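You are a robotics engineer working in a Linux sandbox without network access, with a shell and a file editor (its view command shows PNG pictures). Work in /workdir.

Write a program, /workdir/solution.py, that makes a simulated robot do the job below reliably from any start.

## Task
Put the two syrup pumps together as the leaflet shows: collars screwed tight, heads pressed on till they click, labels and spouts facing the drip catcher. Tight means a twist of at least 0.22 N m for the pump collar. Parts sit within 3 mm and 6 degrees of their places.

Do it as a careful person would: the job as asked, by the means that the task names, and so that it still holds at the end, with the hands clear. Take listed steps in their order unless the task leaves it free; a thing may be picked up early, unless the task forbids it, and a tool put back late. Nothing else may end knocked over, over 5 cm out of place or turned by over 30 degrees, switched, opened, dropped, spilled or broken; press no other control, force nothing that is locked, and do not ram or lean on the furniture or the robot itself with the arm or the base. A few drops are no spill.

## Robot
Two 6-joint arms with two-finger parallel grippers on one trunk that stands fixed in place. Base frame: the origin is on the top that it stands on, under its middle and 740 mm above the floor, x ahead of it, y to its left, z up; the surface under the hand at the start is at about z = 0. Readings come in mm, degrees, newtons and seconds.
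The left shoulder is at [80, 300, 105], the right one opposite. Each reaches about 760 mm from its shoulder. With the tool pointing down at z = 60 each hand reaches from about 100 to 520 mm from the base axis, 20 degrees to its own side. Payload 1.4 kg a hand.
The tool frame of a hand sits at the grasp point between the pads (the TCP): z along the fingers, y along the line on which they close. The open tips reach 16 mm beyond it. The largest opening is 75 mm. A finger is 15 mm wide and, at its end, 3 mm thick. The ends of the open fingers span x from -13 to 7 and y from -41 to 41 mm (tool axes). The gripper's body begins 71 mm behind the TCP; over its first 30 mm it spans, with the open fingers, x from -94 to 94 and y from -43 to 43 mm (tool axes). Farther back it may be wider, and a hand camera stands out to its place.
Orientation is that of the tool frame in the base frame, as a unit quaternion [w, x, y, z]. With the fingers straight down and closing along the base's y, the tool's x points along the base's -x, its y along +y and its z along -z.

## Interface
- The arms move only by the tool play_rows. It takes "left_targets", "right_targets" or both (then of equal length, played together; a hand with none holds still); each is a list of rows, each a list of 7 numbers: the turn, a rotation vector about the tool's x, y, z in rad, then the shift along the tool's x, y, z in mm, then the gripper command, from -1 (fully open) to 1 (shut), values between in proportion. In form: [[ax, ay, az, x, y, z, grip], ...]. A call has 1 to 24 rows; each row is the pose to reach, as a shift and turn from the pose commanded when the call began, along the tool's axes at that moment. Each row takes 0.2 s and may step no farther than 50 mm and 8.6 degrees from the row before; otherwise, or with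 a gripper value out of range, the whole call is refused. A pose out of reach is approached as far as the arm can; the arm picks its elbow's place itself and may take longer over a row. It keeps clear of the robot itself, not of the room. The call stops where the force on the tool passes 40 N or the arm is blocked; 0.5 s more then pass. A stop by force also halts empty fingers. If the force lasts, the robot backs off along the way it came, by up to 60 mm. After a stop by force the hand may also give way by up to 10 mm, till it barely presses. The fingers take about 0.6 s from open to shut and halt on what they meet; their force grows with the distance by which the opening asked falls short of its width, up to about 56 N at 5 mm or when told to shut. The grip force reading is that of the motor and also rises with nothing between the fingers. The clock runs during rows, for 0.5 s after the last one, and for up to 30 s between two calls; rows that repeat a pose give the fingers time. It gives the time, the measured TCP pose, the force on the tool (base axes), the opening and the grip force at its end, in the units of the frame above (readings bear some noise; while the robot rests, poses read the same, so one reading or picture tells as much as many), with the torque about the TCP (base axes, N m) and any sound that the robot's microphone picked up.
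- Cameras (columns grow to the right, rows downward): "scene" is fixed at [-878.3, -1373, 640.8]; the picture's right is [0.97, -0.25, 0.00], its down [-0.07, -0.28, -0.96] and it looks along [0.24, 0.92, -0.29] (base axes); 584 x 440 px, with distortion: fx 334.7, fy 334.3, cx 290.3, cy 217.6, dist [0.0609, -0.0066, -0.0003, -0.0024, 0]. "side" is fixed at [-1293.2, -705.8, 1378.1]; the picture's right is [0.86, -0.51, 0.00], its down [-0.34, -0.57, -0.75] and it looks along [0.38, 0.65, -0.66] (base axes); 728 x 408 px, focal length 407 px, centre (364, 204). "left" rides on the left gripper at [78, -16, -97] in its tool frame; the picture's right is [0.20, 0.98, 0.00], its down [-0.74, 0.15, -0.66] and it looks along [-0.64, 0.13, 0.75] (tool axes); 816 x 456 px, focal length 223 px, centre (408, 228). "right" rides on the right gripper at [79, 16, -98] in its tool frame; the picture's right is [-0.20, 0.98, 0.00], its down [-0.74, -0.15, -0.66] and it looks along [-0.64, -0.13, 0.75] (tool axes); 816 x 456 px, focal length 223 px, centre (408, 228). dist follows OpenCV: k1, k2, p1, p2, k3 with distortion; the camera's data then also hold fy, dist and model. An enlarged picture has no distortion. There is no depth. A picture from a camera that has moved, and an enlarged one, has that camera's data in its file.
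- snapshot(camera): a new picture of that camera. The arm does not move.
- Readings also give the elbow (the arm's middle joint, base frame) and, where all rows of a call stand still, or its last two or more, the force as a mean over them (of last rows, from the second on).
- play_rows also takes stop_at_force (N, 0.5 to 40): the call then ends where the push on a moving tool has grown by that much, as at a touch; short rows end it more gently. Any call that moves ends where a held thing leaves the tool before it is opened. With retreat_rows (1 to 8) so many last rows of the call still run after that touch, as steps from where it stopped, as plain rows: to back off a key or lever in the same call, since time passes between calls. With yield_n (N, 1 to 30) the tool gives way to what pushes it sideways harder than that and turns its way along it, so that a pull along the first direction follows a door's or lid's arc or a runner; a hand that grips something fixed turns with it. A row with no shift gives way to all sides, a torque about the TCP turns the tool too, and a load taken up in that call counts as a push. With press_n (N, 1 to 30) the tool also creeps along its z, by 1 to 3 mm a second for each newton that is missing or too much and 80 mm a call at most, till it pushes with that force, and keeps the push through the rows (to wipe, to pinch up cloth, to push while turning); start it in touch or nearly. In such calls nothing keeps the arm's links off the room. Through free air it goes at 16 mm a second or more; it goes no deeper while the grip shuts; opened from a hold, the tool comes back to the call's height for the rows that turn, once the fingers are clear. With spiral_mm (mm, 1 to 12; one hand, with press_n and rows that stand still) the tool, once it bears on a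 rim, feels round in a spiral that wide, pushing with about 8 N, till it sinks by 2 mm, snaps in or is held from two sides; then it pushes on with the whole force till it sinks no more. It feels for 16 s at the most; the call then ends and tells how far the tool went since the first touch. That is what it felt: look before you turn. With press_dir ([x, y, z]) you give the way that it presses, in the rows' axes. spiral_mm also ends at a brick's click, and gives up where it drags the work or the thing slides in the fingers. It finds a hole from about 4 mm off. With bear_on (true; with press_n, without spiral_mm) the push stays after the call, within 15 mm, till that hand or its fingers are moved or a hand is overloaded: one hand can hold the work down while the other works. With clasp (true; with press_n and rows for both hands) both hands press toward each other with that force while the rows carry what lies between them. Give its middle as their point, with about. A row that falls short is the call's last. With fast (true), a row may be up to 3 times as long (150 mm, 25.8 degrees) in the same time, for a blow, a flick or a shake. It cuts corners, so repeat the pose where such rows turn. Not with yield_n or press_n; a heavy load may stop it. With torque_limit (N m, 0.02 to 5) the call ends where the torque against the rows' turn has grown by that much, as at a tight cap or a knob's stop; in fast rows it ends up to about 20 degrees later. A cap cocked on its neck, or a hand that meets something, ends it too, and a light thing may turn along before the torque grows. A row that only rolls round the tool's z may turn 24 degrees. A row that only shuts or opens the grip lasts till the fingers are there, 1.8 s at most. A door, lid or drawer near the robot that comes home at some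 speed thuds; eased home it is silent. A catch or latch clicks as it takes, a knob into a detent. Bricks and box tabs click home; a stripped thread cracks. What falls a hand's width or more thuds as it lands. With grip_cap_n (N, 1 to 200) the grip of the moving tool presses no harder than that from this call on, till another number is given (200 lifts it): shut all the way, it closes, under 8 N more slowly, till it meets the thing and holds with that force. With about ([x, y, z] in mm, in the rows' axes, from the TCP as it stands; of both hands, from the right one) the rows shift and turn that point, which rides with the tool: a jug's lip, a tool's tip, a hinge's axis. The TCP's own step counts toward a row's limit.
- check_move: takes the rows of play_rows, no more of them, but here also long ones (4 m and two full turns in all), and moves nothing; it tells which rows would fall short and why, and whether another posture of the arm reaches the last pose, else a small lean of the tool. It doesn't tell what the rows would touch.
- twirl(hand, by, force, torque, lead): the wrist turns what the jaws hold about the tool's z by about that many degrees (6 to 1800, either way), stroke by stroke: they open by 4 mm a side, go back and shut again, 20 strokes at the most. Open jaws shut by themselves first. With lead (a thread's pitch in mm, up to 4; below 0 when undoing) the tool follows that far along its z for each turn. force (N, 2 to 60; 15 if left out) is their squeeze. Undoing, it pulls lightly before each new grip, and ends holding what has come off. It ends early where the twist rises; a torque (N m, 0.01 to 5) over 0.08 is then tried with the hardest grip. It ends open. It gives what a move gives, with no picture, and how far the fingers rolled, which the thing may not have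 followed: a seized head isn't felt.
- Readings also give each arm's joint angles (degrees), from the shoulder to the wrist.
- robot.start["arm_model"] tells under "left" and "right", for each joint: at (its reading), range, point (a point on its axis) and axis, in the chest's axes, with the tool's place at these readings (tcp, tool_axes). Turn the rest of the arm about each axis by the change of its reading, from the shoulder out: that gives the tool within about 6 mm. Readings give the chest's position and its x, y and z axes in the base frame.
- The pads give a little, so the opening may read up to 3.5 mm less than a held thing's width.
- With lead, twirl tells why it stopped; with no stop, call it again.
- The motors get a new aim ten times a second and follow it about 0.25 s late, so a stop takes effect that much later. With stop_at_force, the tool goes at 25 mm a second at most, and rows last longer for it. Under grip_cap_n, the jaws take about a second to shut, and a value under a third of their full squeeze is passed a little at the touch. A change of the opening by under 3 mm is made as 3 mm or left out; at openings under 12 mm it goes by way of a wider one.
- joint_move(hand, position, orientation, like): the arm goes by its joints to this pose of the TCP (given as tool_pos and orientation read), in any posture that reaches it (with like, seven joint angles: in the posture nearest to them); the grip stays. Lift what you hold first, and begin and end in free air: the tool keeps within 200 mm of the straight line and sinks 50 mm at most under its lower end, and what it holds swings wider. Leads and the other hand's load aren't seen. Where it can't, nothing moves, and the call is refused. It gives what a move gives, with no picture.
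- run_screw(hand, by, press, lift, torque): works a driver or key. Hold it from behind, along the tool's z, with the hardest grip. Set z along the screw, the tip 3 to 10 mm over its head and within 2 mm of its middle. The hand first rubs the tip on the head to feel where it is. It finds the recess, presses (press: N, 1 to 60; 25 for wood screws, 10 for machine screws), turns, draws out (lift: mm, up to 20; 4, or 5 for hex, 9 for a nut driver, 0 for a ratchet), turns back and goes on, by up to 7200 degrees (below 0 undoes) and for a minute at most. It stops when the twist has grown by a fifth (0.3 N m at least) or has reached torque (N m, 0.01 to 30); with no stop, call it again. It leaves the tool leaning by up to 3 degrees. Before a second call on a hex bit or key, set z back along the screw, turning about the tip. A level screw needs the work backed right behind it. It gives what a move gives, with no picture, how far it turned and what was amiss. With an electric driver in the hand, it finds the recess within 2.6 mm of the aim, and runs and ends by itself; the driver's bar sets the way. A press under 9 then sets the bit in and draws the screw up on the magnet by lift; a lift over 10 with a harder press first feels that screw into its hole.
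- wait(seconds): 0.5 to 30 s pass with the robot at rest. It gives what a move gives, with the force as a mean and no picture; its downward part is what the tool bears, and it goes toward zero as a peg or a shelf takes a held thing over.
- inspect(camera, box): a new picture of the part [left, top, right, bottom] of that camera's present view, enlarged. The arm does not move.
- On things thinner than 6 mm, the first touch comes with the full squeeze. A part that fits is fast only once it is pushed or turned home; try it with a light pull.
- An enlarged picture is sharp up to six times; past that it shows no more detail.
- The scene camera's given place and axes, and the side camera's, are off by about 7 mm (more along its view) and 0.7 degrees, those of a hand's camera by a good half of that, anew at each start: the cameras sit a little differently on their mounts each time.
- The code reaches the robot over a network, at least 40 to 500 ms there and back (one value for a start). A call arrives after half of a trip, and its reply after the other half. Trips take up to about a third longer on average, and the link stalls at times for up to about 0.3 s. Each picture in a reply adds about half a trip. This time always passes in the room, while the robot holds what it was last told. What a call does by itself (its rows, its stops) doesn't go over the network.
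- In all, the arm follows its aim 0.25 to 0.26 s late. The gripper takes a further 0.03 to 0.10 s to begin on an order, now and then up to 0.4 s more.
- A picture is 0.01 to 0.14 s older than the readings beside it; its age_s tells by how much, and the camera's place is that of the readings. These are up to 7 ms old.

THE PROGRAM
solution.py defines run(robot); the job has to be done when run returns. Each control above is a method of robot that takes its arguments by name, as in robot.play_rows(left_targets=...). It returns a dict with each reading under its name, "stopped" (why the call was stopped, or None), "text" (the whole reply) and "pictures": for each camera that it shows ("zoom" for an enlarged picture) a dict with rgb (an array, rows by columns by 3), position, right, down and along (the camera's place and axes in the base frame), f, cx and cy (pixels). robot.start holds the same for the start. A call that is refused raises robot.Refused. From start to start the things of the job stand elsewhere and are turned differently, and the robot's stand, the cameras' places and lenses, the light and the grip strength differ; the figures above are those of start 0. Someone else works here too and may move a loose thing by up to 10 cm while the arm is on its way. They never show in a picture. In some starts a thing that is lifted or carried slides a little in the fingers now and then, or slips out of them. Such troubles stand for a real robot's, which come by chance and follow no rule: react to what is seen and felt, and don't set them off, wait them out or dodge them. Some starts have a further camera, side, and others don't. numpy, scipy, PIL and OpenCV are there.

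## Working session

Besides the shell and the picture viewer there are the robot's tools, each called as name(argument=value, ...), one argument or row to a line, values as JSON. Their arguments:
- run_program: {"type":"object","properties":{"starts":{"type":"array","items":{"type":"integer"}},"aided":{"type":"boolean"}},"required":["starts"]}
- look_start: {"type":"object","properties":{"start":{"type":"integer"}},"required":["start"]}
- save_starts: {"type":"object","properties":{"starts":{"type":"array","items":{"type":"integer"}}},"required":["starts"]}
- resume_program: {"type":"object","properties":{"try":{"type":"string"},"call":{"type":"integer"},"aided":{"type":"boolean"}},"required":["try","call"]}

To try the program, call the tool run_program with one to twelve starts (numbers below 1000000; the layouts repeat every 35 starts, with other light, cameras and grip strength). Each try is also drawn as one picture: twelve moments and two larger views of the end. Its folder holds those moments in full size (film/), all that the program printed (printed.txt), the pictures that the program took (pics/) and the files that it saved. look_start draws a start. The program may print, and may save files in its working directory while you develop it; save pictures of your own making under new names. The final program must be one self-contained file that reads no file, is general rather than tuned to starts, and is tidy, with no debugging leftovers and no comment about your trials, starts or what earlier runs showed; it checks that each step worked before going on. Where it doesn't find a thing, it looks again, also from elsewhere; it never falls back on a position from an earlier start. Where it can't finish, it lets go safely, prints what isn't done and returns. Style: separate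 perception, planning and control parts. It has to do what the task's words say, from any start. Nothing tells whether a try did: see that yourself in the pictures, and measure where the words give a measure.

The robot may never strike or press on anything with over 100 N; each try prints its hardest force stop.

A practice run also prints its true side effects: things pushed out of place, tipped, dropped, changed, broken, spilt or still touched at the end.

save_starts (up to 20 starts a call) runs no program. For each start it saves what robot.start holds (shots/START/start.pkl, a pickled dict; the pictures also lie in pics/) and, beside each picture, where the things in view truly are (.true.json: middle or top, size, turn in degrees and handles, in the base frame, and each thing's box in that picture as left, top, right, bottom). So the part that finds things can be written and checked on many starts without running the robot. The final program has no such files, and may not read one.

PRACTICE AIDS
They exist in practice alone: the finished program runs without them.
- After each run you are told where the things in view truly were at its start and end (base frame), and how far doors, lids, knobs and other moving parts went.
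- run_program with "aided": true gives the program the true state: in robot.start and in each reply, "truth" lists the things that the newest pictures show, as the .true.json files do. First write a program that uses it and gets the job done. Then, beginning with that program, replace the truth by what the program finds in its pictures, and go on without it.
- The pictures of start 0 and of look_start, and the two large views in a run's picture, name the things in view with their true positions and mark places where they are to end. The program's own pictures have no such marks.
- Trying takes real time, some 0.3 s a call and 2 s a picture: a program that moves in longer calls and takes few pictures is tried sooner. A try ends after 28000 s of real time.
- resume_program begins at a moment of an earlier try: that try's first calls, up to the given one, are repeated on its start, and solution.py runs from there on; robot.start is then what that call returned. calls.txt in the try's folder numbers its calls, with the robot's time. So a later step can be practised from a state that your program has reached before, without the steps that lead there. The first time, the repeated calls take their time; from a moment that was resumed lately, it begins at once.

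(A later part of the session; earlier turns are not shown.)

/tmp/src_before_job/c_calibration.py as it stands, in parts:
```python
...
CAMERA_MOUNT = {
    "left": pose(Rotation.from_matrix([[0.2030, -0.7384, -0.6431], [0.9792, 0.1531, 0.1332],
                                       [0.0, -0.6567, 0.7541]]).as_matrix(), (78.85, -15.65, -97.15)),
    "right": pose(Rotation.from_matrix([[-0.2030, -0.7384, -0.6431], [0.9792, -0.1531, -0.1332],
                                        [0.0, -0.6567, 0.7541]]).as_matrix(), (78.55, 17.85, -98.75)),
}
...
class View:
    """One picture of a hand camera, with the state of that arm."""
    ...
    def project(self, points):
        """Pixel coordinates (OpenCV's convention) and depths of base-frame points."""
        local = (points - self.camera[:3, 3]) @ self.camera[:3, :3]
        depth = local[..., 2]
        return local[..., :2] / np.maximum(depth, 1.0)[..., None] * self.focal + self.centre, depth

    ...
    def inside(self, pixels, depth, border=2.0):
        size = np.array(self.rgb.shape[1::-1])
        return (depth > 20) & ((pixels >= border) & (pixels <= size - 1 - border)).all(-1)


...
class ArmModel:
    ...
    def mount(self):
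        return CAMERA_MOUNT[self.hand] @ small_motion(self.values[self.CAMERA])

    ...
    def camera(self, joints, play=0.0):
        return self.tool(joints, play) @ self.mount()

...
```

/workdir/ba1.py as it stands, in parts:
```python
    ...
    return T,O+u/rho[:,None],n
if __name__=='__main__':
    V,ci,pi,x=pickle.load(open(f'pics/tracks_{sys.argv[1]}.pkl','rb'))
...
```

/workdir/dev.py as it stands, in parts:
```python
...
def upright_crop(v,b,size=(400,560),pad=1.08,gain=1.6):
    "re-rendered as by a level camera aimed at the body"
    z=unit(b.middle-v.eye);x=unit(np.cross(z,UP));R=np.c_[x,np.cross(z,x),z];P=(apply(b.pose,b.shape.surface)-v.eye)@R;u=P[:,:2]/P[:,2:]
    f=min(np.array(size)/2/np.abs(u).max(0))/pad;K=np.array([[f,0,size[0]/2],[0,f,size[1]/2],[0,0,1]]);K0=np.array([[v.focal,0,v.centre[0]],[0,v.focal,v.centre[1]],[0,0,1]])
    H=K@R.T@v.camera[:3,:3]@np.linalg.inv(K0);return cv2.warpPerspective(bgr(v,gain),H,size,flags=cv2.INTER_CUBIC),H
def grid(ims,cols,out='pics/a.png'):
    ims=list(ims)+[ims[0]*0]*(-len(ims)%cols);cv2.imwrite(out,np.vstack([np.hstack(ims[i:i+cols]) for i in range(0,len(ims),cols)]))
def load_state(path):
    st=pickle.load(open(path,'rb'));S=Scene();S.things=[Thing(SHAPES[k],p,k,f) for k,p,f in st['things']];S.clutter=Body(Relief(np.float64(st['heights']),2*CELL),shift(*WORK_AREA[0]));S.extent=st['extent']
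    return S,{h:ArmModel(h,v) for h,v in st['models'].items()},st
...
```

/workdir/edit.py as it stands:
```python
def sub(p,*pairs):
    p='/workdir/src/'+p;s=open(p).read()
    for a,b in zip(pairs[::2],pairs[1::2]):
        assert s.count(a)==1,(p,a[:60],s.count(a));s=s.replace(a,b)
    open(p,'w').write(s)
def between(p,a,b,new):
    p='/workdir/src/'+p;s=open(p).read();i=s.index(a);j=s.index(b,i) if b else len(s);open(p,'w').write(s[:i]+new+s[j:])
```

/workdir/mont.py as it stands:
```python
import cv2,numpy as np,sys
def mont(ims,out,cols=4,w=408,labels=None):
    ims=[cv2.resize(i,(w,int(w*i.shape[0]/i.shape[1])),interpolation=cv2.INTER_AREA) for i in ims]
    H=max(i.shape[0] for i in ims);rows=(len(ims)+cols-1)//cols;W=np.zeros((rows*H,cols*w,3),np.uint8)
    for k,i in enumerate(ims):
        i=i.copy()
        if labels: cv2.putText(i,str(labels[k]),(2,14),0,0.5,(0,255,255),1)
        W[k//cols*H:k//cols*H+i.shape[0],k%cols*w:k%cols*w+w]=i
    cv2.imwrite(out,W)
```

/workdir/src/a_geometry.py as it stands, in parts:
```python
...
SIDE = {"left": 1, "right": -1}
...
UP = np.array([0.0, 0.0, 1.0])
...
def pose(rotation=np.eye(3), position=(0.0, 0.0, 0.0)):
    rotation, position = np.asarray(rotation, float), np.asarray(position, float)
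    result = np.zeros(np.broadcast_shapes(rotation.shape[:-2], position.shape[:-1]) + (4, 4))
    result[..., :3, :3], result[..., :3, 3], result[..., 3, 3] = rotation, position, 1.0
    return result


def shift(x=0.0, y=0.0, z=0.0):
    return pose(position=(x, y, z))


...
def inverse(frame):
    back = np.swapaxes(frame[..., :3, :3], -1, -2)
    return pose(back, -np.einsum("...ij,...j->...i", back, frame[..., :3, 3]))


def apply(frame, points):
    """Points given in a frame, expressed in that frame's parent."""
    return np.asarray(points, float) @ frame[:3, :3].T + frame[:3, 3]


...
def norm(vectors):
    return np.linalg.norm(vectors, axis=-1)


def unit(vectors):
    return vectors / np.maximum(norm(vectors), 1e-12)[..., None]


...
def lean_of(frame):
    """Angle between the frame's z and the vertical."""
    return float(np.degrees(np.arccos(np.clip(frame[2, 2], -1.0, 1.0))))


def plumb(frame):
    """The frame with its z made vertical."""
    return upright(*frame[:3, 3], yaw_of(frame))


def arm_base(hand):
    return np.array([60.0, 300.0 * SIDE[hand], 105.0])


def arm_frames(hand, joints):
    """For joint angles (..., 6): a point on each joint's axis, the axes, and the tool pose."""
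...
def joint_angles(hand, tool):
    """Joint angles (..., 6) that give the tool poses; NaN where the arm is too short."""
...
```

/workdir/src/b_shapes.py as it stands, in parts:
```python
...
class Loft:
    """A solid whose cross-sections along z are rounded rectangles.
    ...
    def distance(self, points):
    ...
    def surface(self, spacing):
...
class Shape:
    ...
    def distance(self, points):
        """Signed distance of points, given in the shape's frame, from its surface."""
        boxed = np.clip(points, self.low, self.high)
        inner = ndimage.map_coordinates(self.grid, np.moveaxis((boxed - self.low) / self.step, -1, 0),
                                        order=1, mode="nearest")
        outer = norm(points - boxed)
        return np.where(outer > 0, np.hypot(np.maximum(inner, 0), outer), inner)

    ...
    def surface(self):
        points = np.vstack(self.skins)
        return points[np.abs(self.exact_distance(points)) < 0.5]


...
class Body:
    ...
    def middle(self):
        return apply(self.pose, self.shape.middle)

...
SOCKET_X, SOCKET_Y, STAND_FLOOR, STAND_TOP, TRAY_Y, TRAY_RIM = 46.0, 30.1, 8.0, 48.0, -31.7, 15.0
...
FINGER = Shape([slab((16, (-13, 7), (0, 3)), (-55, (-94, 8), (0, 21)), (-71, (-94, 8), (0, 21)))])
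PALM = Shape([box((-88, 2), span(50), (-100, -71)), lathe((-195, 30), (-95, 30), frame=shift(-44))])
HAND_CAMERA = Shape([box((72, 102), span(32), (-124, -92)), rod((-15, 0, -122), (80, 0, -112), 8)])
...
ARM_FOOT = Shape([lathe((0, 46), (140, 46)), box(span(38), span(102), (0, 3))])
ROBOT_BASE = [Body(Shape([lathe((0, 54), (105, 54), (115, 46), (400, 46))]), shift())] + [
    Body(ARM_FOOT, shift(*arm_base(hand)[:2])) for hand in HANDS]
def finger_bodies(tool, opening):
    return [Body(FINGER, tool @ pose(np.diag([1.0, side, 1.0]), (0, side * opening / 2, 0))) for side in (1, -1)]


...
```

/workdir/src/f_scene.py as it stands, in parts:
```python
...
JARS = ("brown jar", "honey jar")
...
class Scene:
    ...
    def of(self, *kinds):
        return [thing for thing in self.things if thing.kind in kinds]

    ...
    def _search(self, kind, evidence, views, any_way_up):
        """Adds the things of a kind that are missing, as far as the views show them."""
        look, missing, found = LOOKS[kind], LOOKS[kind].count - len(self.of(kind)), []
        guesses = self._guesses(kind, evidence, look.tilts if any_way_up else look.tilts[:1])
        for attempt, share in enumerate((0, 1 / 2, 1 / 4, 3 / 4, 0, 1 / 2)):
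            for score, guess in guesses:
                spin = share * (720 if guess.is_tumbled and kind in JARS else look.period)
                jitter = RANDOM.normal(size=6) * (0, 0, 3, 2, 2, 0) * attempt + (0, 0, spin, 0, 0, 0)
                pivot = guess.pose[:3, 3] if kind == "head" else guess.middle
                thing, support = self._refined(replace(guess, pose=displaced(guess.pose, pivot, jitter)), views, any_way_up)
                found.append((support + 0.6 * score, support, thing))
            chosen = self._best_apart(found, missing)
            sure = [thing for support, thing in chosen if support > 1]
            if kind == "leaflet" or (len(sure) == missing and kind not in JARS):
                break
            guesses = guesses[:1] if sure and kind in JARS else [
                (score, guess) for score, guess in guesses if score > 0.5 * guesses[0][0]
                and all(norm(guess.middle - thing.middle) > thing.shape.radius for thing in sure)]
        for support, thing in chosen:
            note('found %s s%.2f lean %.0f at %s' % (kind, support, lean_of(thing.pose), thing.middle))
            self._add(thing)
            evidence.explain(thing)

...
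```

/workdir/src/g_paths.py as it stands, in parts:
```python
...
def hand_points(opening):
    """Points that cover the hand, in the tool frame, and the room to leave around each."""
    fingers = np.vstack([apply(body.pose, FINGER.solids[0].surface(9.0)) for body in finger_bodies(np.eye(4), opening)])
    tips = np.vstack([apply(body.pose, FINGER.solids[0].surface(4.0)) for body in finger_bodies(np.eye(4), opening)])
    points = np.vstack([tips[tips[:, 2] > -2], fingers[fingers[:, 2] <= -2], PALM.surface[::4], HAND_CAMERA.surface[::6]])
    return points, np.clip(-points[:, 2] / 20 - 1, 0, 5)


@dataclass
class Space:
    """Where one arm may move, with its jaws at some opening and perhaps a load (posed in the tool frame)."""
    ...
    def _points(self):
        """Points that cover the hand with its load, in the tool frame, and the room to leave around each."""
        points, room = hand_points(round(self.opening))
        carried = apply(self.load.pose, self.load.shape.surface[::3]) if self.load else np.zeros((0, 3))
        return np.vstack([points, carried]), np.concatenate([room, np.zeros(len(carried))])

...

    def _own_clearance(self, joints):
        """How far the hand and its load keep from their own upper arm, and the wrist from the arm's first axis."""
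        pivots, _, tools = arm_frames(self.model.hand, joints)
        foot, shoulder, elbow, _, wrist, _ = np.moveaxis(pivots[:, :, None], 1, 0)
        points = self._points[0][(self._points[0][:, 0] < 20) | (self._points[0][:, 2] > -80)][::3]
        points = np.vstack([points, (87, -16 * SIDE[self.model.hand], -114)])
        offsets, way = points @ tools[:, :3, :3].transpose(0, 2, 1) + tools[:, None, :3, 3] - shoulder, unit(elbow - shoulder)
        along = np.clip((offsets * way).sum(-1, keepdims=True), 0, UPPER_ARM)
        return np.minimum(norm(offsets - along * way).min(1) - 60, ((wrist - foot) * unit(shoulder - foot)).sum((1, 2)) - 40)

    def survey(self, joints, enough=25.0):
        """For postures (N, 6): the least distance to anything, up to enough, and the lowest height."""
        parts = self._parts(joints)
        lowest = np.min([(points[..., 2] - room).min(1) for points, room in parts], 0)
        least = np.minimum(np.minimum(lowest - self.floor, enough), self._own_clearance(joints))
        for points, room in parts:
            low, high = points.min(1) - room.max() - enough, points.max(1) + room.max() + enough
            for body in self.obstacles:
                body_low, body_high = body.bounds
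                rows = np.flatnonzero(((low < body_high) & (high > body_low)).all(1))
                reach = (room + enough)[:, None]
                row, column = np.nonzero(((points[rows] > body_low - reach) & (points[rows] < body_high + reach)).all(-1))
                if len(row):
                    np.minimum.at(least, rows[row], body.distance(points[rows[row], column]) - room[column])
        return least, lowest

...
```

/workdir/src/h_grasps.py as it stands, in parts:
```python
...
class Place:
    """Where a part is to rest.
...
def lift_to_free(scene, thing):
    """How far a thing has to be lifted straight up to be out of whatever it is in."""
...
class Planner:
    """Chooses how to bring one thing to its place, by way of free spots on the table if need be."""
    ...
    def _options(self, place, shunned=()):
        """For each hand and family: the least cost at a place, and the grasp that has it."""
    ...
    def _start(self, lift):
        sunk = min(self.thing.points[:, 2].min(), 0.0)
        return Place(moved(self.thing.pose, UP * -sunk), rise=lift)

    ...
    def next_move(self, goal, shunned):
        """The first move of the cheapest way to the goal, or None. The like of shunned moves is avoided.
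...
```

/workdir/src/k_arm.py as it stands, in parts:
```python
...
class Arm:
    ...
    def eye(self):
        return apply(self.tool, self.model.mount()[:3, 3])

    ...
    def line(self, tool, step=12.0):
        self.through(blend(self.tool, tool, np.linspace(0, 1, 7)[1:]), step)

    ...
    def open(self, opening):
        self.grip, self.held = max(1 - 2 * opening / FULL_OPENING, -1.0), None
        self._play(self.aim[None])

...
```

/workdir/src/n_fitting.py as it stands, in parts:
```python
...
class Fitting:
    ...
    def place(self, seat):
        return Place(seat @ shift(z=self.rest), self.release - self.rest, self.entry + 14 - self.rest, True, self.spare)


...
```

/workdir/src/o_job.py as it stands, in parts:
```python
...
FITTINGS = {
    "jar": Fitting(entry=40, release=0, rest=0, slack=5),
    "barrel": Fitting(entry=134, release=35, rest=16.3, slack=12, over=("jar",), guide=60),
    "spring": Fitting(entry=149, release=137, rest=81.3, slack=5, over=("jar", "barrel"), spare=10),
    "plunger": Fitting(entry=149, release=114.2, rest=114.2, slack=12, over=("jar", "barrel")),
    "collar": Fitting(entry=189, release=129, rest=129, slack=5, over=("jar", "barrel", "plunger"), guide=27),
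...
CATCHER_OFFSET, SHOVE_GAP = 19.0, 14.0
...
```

View /workdir/pics/a.png

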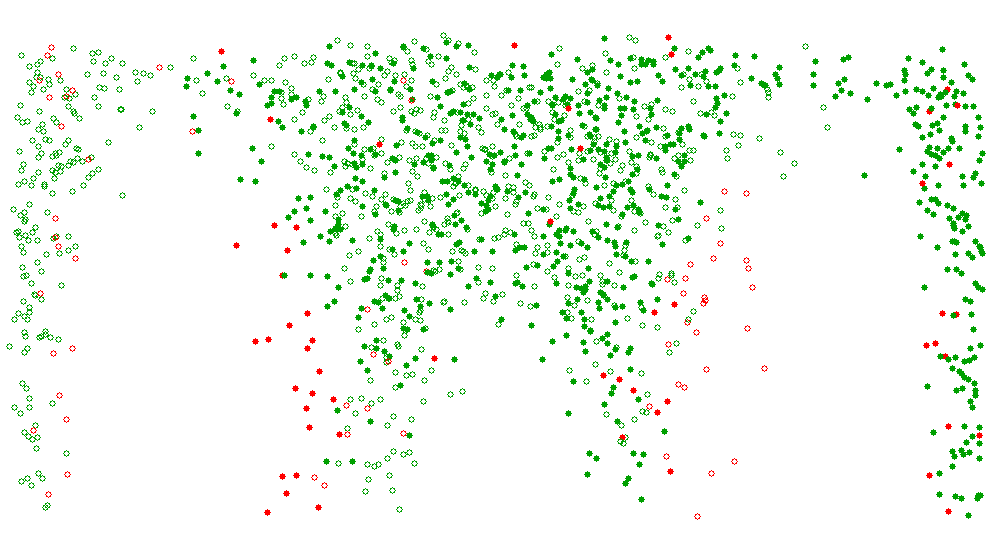

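```bash
cd /workdir && cat > body2.py <<'P'
exec(open('dev.py').read())
D=pickle.load(open('pics/body.pkl','rb'))
np.set_printoptions(precision=0)
def feats(h,o,T):
    parts=dict(fin=np.vstack([apply(b.pose,FINGER.solids[0].surface(6.0)) for b in finger_bodies(T,o)]),palm=apply(T,PALM.surface),cam=apply(T,HAND_CAMERA.surface))
    out=[]
    for k,P in parts.items():
        Q=np.c_[P[:,0]-60,np.abs(P[:,1])-300,P[:,2]]
        out+=[ARM_FOOT.solids[1].distance(Q).min(),ARM_FOOT.solids[0].distance(Q).min(),ROBOT_BASE[0].distance(P).min()]
    return out
F=np.array([feats(*d[:3]) for d in D]);y=np.array([d[3]>0 for d in D])
names=[a+'-'+b for a in('fin','palm','cam') for b in('plate','foot','trunk')]
for k,n in enumerate(names):
    print(n,' '.join('%d:%d/%d'%(lo,y[(F[:,k]>=lo)&(F[:,k]<lo+10)].sum(),((F[:,k]>=lo)&(F[:,k]<lo+10)).sum()) for lo in range(-10,80,10)))
pickle.dump((F,y),open('pics/body2.pkl','wb'))
for d,f in list(zip(D,F)):
    if d[3] and f[0]>25: print(d[0],d[1],d[2][:3,3],d[3],d[4],f,joint_angles(d[0],d[2]))
P
python3 body2.py | head -70
```

```text
fin-plate -10:1/1 0:27/29 10:38/67 20:25/106 30:5/102 40:2/108 50:3/170 60:3/173 70:2/159
fin-foot -10:10/10 0:9/9 10:8/13 20:7/20 30:11/44 40:28/68 50:20/109 60:12/123 70:2/139
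fin-trunk -10:1/23 0:1/61 10:2/87 20:4/87 30:7/92 40:6/83 50:8/93 60:8/101 70:8/89
palm-plate -10:0/0 0:0/0 10:0/2 20:4/4 30:4/7 40:1/7 50:2/10 60:17/40 70:14/61
palm-foot -10:0/0 0:7/10 10:11/12 20:11/26 30:17/46 40:24/98 50:23/111 60:12/133 70:9/136
palm-trunk -10:0/20 0:0/69 10:1/76 20:3/87 30:12/98 40:13/110 50:15/104 60:17/110 70:6/114
cam-plate -10:0/0 0:0/0 10:2/5 20:6/14 30:5/20 40:3/23 50:1/48 60:2/49 70:5/67
cam-foot -10:3/24 0:8/44 10:4/41 20:5/66 30:7/70 40:7/71 50:13/100 60:3/80 70:2/89
cam-trunk -10:4/45 0:2/69 10:7/87 20:8/83 30:12/111 40:5/105 50:5/103 60:3/92 70:6/76
left 75 [ 69. -63.  31.] 12 10.0 [ 94. 148.  -4. 132. 169.  42. 175. 152.  19.] [ 65.  29. 108.  51.  48.  84.]
left 75 [ 51. 118.  29.] 12 9.0 [ 34.  39.  37.  81.  48.  55. 148. 113.  -6.] [ 67. -22. 147.  55.  77. 105.]
right 75 [107. -87.  40.] 9 20.0 [ 85.  97.  32.  95.  72.  48.  27.  27. 128.] [ 62. -41. 159.  23.  62. -32.]
right 75 [ 190. -440.   29.] 12 9.0 [ 83.  69. 338.  94.  65. 342.  34.  53. 344.] [-66. -31. 152.  39.  56. -56.]
right 75 [ 98. 161.  44.] 12 25.0 [ 31.  20.  96. 118.  31.  96. 153. 111.  16.] [82. 42. 66. 60. 89. 30.]
right 75 [ 197. -268.   32.] 12 17.0 [ 64.  63. 178. 109.  71. 184. 128.   5. 230.] [ 30. -14. 140.  57.  99. -23.]
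left 45 [208. 183.  34.] 10 13.0 [ 84.  75. 154.  94.  59. 151.  43.  17. 229.] [ 20. -43. 158.  34.  60. -40.]
left 45 [ 26. 123.  30.] 12 8.0 [ 28.  64.  41.  52.  59.  44. 131. 108.  16.] [ 60. -12. 149.  53.  62.  80.]
left 45 [185. 444.  21.] 12 8.0 [ 83.  83. 348.  95.  71. 336.  40.  21. 312.] [-56. -35. 155.  33.  73. -36.]
left 45 [ 44. 135.  26.] 12 14.0 [ 29.  55.  53.  74.  46.  52. 137.  89.  36.] [ 69. -30. 152.  52.  79.  88.]
left 45 [174. 428.  24.] 12 3.0 [ 68.  60. 332.  86.  46. 320.  42.  33. 323.] [-59. -40. 156.  41.  68. -50.]
right 45 [ 200. -341.   43.] 12 27.0 [ 91.  54. 270. 121.  50. 261. 106.   2. 287.] [ -7. -33. 146.  53.  91. -30.]
right 45 [109. 182.  42.] 12 13.0 [ 29.   9.  99. 114.  19.  95. 153. 113.  34.] [82. 39. 71. 48. 82. -5.]
right 45 [ 209. -436.   44.] 9 10.0 [ 89.  88. 351.  95.  51. 278.  29.  -2. 250.] [-28. -52. 162.  26. 113.  23.]
left 22 [204.  18.  29.] 9 10.0 [165. 212.  85. 158. 189.  21. 117. 168.  -7.] [ 79.   2. 132.  25. 134.  55.]
right 22 [ 174. -307.   20.] 12 17.0 [ 60.  48. 230.  98.  45. 212. 120.   7. 262.] [ 16. -15. 145.  58.  96. -30.]
right 22 [ 57. 167.  39.] 12 6.0 [ 26.  52.  54.  98.  59.  33. 125. 150.  55.] [ 82.  23. 106.  13.  58. -35.]
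left 75 [185. 458.  27.] 12 7.0 [ 38.  67. 359.  68.  76. 368. 147. 130. 409.] [-80. -14. 146.  50.  71.  95.]
left 75 [ 161. -109.   23.] 12 22.0 [ 68. 116.  53. 131. 132.  34. 157. 214.  -4.] [ 79.  11. 127.  -4. 102.  19.]
left 75 [ 174. -218.   20.] 12 12.0 [ 36.  32. 151.  67.  40.  88.  72. 108.  49.] [ 81.  36.  89.  16. 105.  15.]
right 75 [ 153. -409.   33.] 12 24.0 [ 59.  40. 299. 102.  40. 305.  87.   7. 295.] [-46. -37. 150.  51.  84. -37.]
right 75 [  50. -119.   22.] 12 3.0 [44. 60.  9. 75. 62. 21. 62. 70. 97.] [115. -25. 150.  45. 127.  72.]
right 75 [ 200. -449.   30.] 11 5.0 [ 91.  81. 340.  96.  67. 337.  21.  31. 323.] [-63. -40. 159.  27.  60. -40.]
right 75 [ 101. -107.   38.] 12 19.0 [ 73.  82.  25.  89.  58.  34.  24.   1. 113.] [ 98. -46. 160.  28. 120.  29.]
left 45 [209. 173.  37.] 10 14.0 [ 96.  89. 132. 104.  66. 120.  30.  -8. 142.] [ 57. -44. 158.  30. 115.  22.]
left 45 [176.  79.  37.] 11 25.0 [108. 136.  67. 113.  74.  61.  14.  41.  95.] [ 72. -36. 162.   6. 109.  16.]
left 45 [ 204. -270.   21.] 11 11.0 [ 72.  38. 200.  80.  28. 138.  12.  42. 103.] [ 80.  49.  67.  25. 115.  34.]
right 45 [ 191. -104.   23.] 12 4.0 [113. 136.  89. 120. 111.  79.  39.  34. 105.] [ 62. -24. 151.  22. 103.  17.]
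right 45 [180. -97.  41.] 11 3.0 [107. 124.  76. 113.  79.  69.  25.  28. 104.] [ 72. -37. 159.  15. 112.  18.]
right 45 [  26. -467.   25.] 12 17.0 [ 27.  53. 337.  65.  47. 331. 135.  97. 390.] [-69. -23. 151.  53. 107. -91.]
right 45 [ 191. -428.   37.] 12 9.0 [ 40.  61. 351.  66.  55. 344. 142. 104. 373.] [-79. -22. 150.  53.  67.  90.]
left 22 [146. 447.  24.] 12 15.0 [ 54.  68. 354.  79.  48. 334.  31.  32. 312.] [-82. -34. 154.  43.  55. -56.]
left 22 [157.  89.  22.] 12 11.0 [100. 131.  67. 108. 104.  50.  33.  32.  91.] [ 75. -25. 152.  21. 109.  22.]
left 22 [  -8. -221.   35.] 11 11.0 [ 29.  34.  96.  74.  25.  39.  59. 105.  31.] [ 91.  29. 104.  -4.  64. -25.]
left 22 [130.  63.  32.] 9 4.0 [114. 143.  48. 120. 110.  36.  36.  45. 109.] [ 65. -26. 152.  18.  72. -21.]
right 22 [  32. -158.   25.] 12 5.0 [ 28.  54.  59.  85.  34.  48. 102.  60. 116.] [ 97. -35. 151.  53. 100.  66.]
right 22 [ 175. -440.   20.] 12 12.0 [ 33.  61. 354.  63.  45. 337. 133. 109. 395.] [-81. -20. 151.  52.  72. 102.]
```

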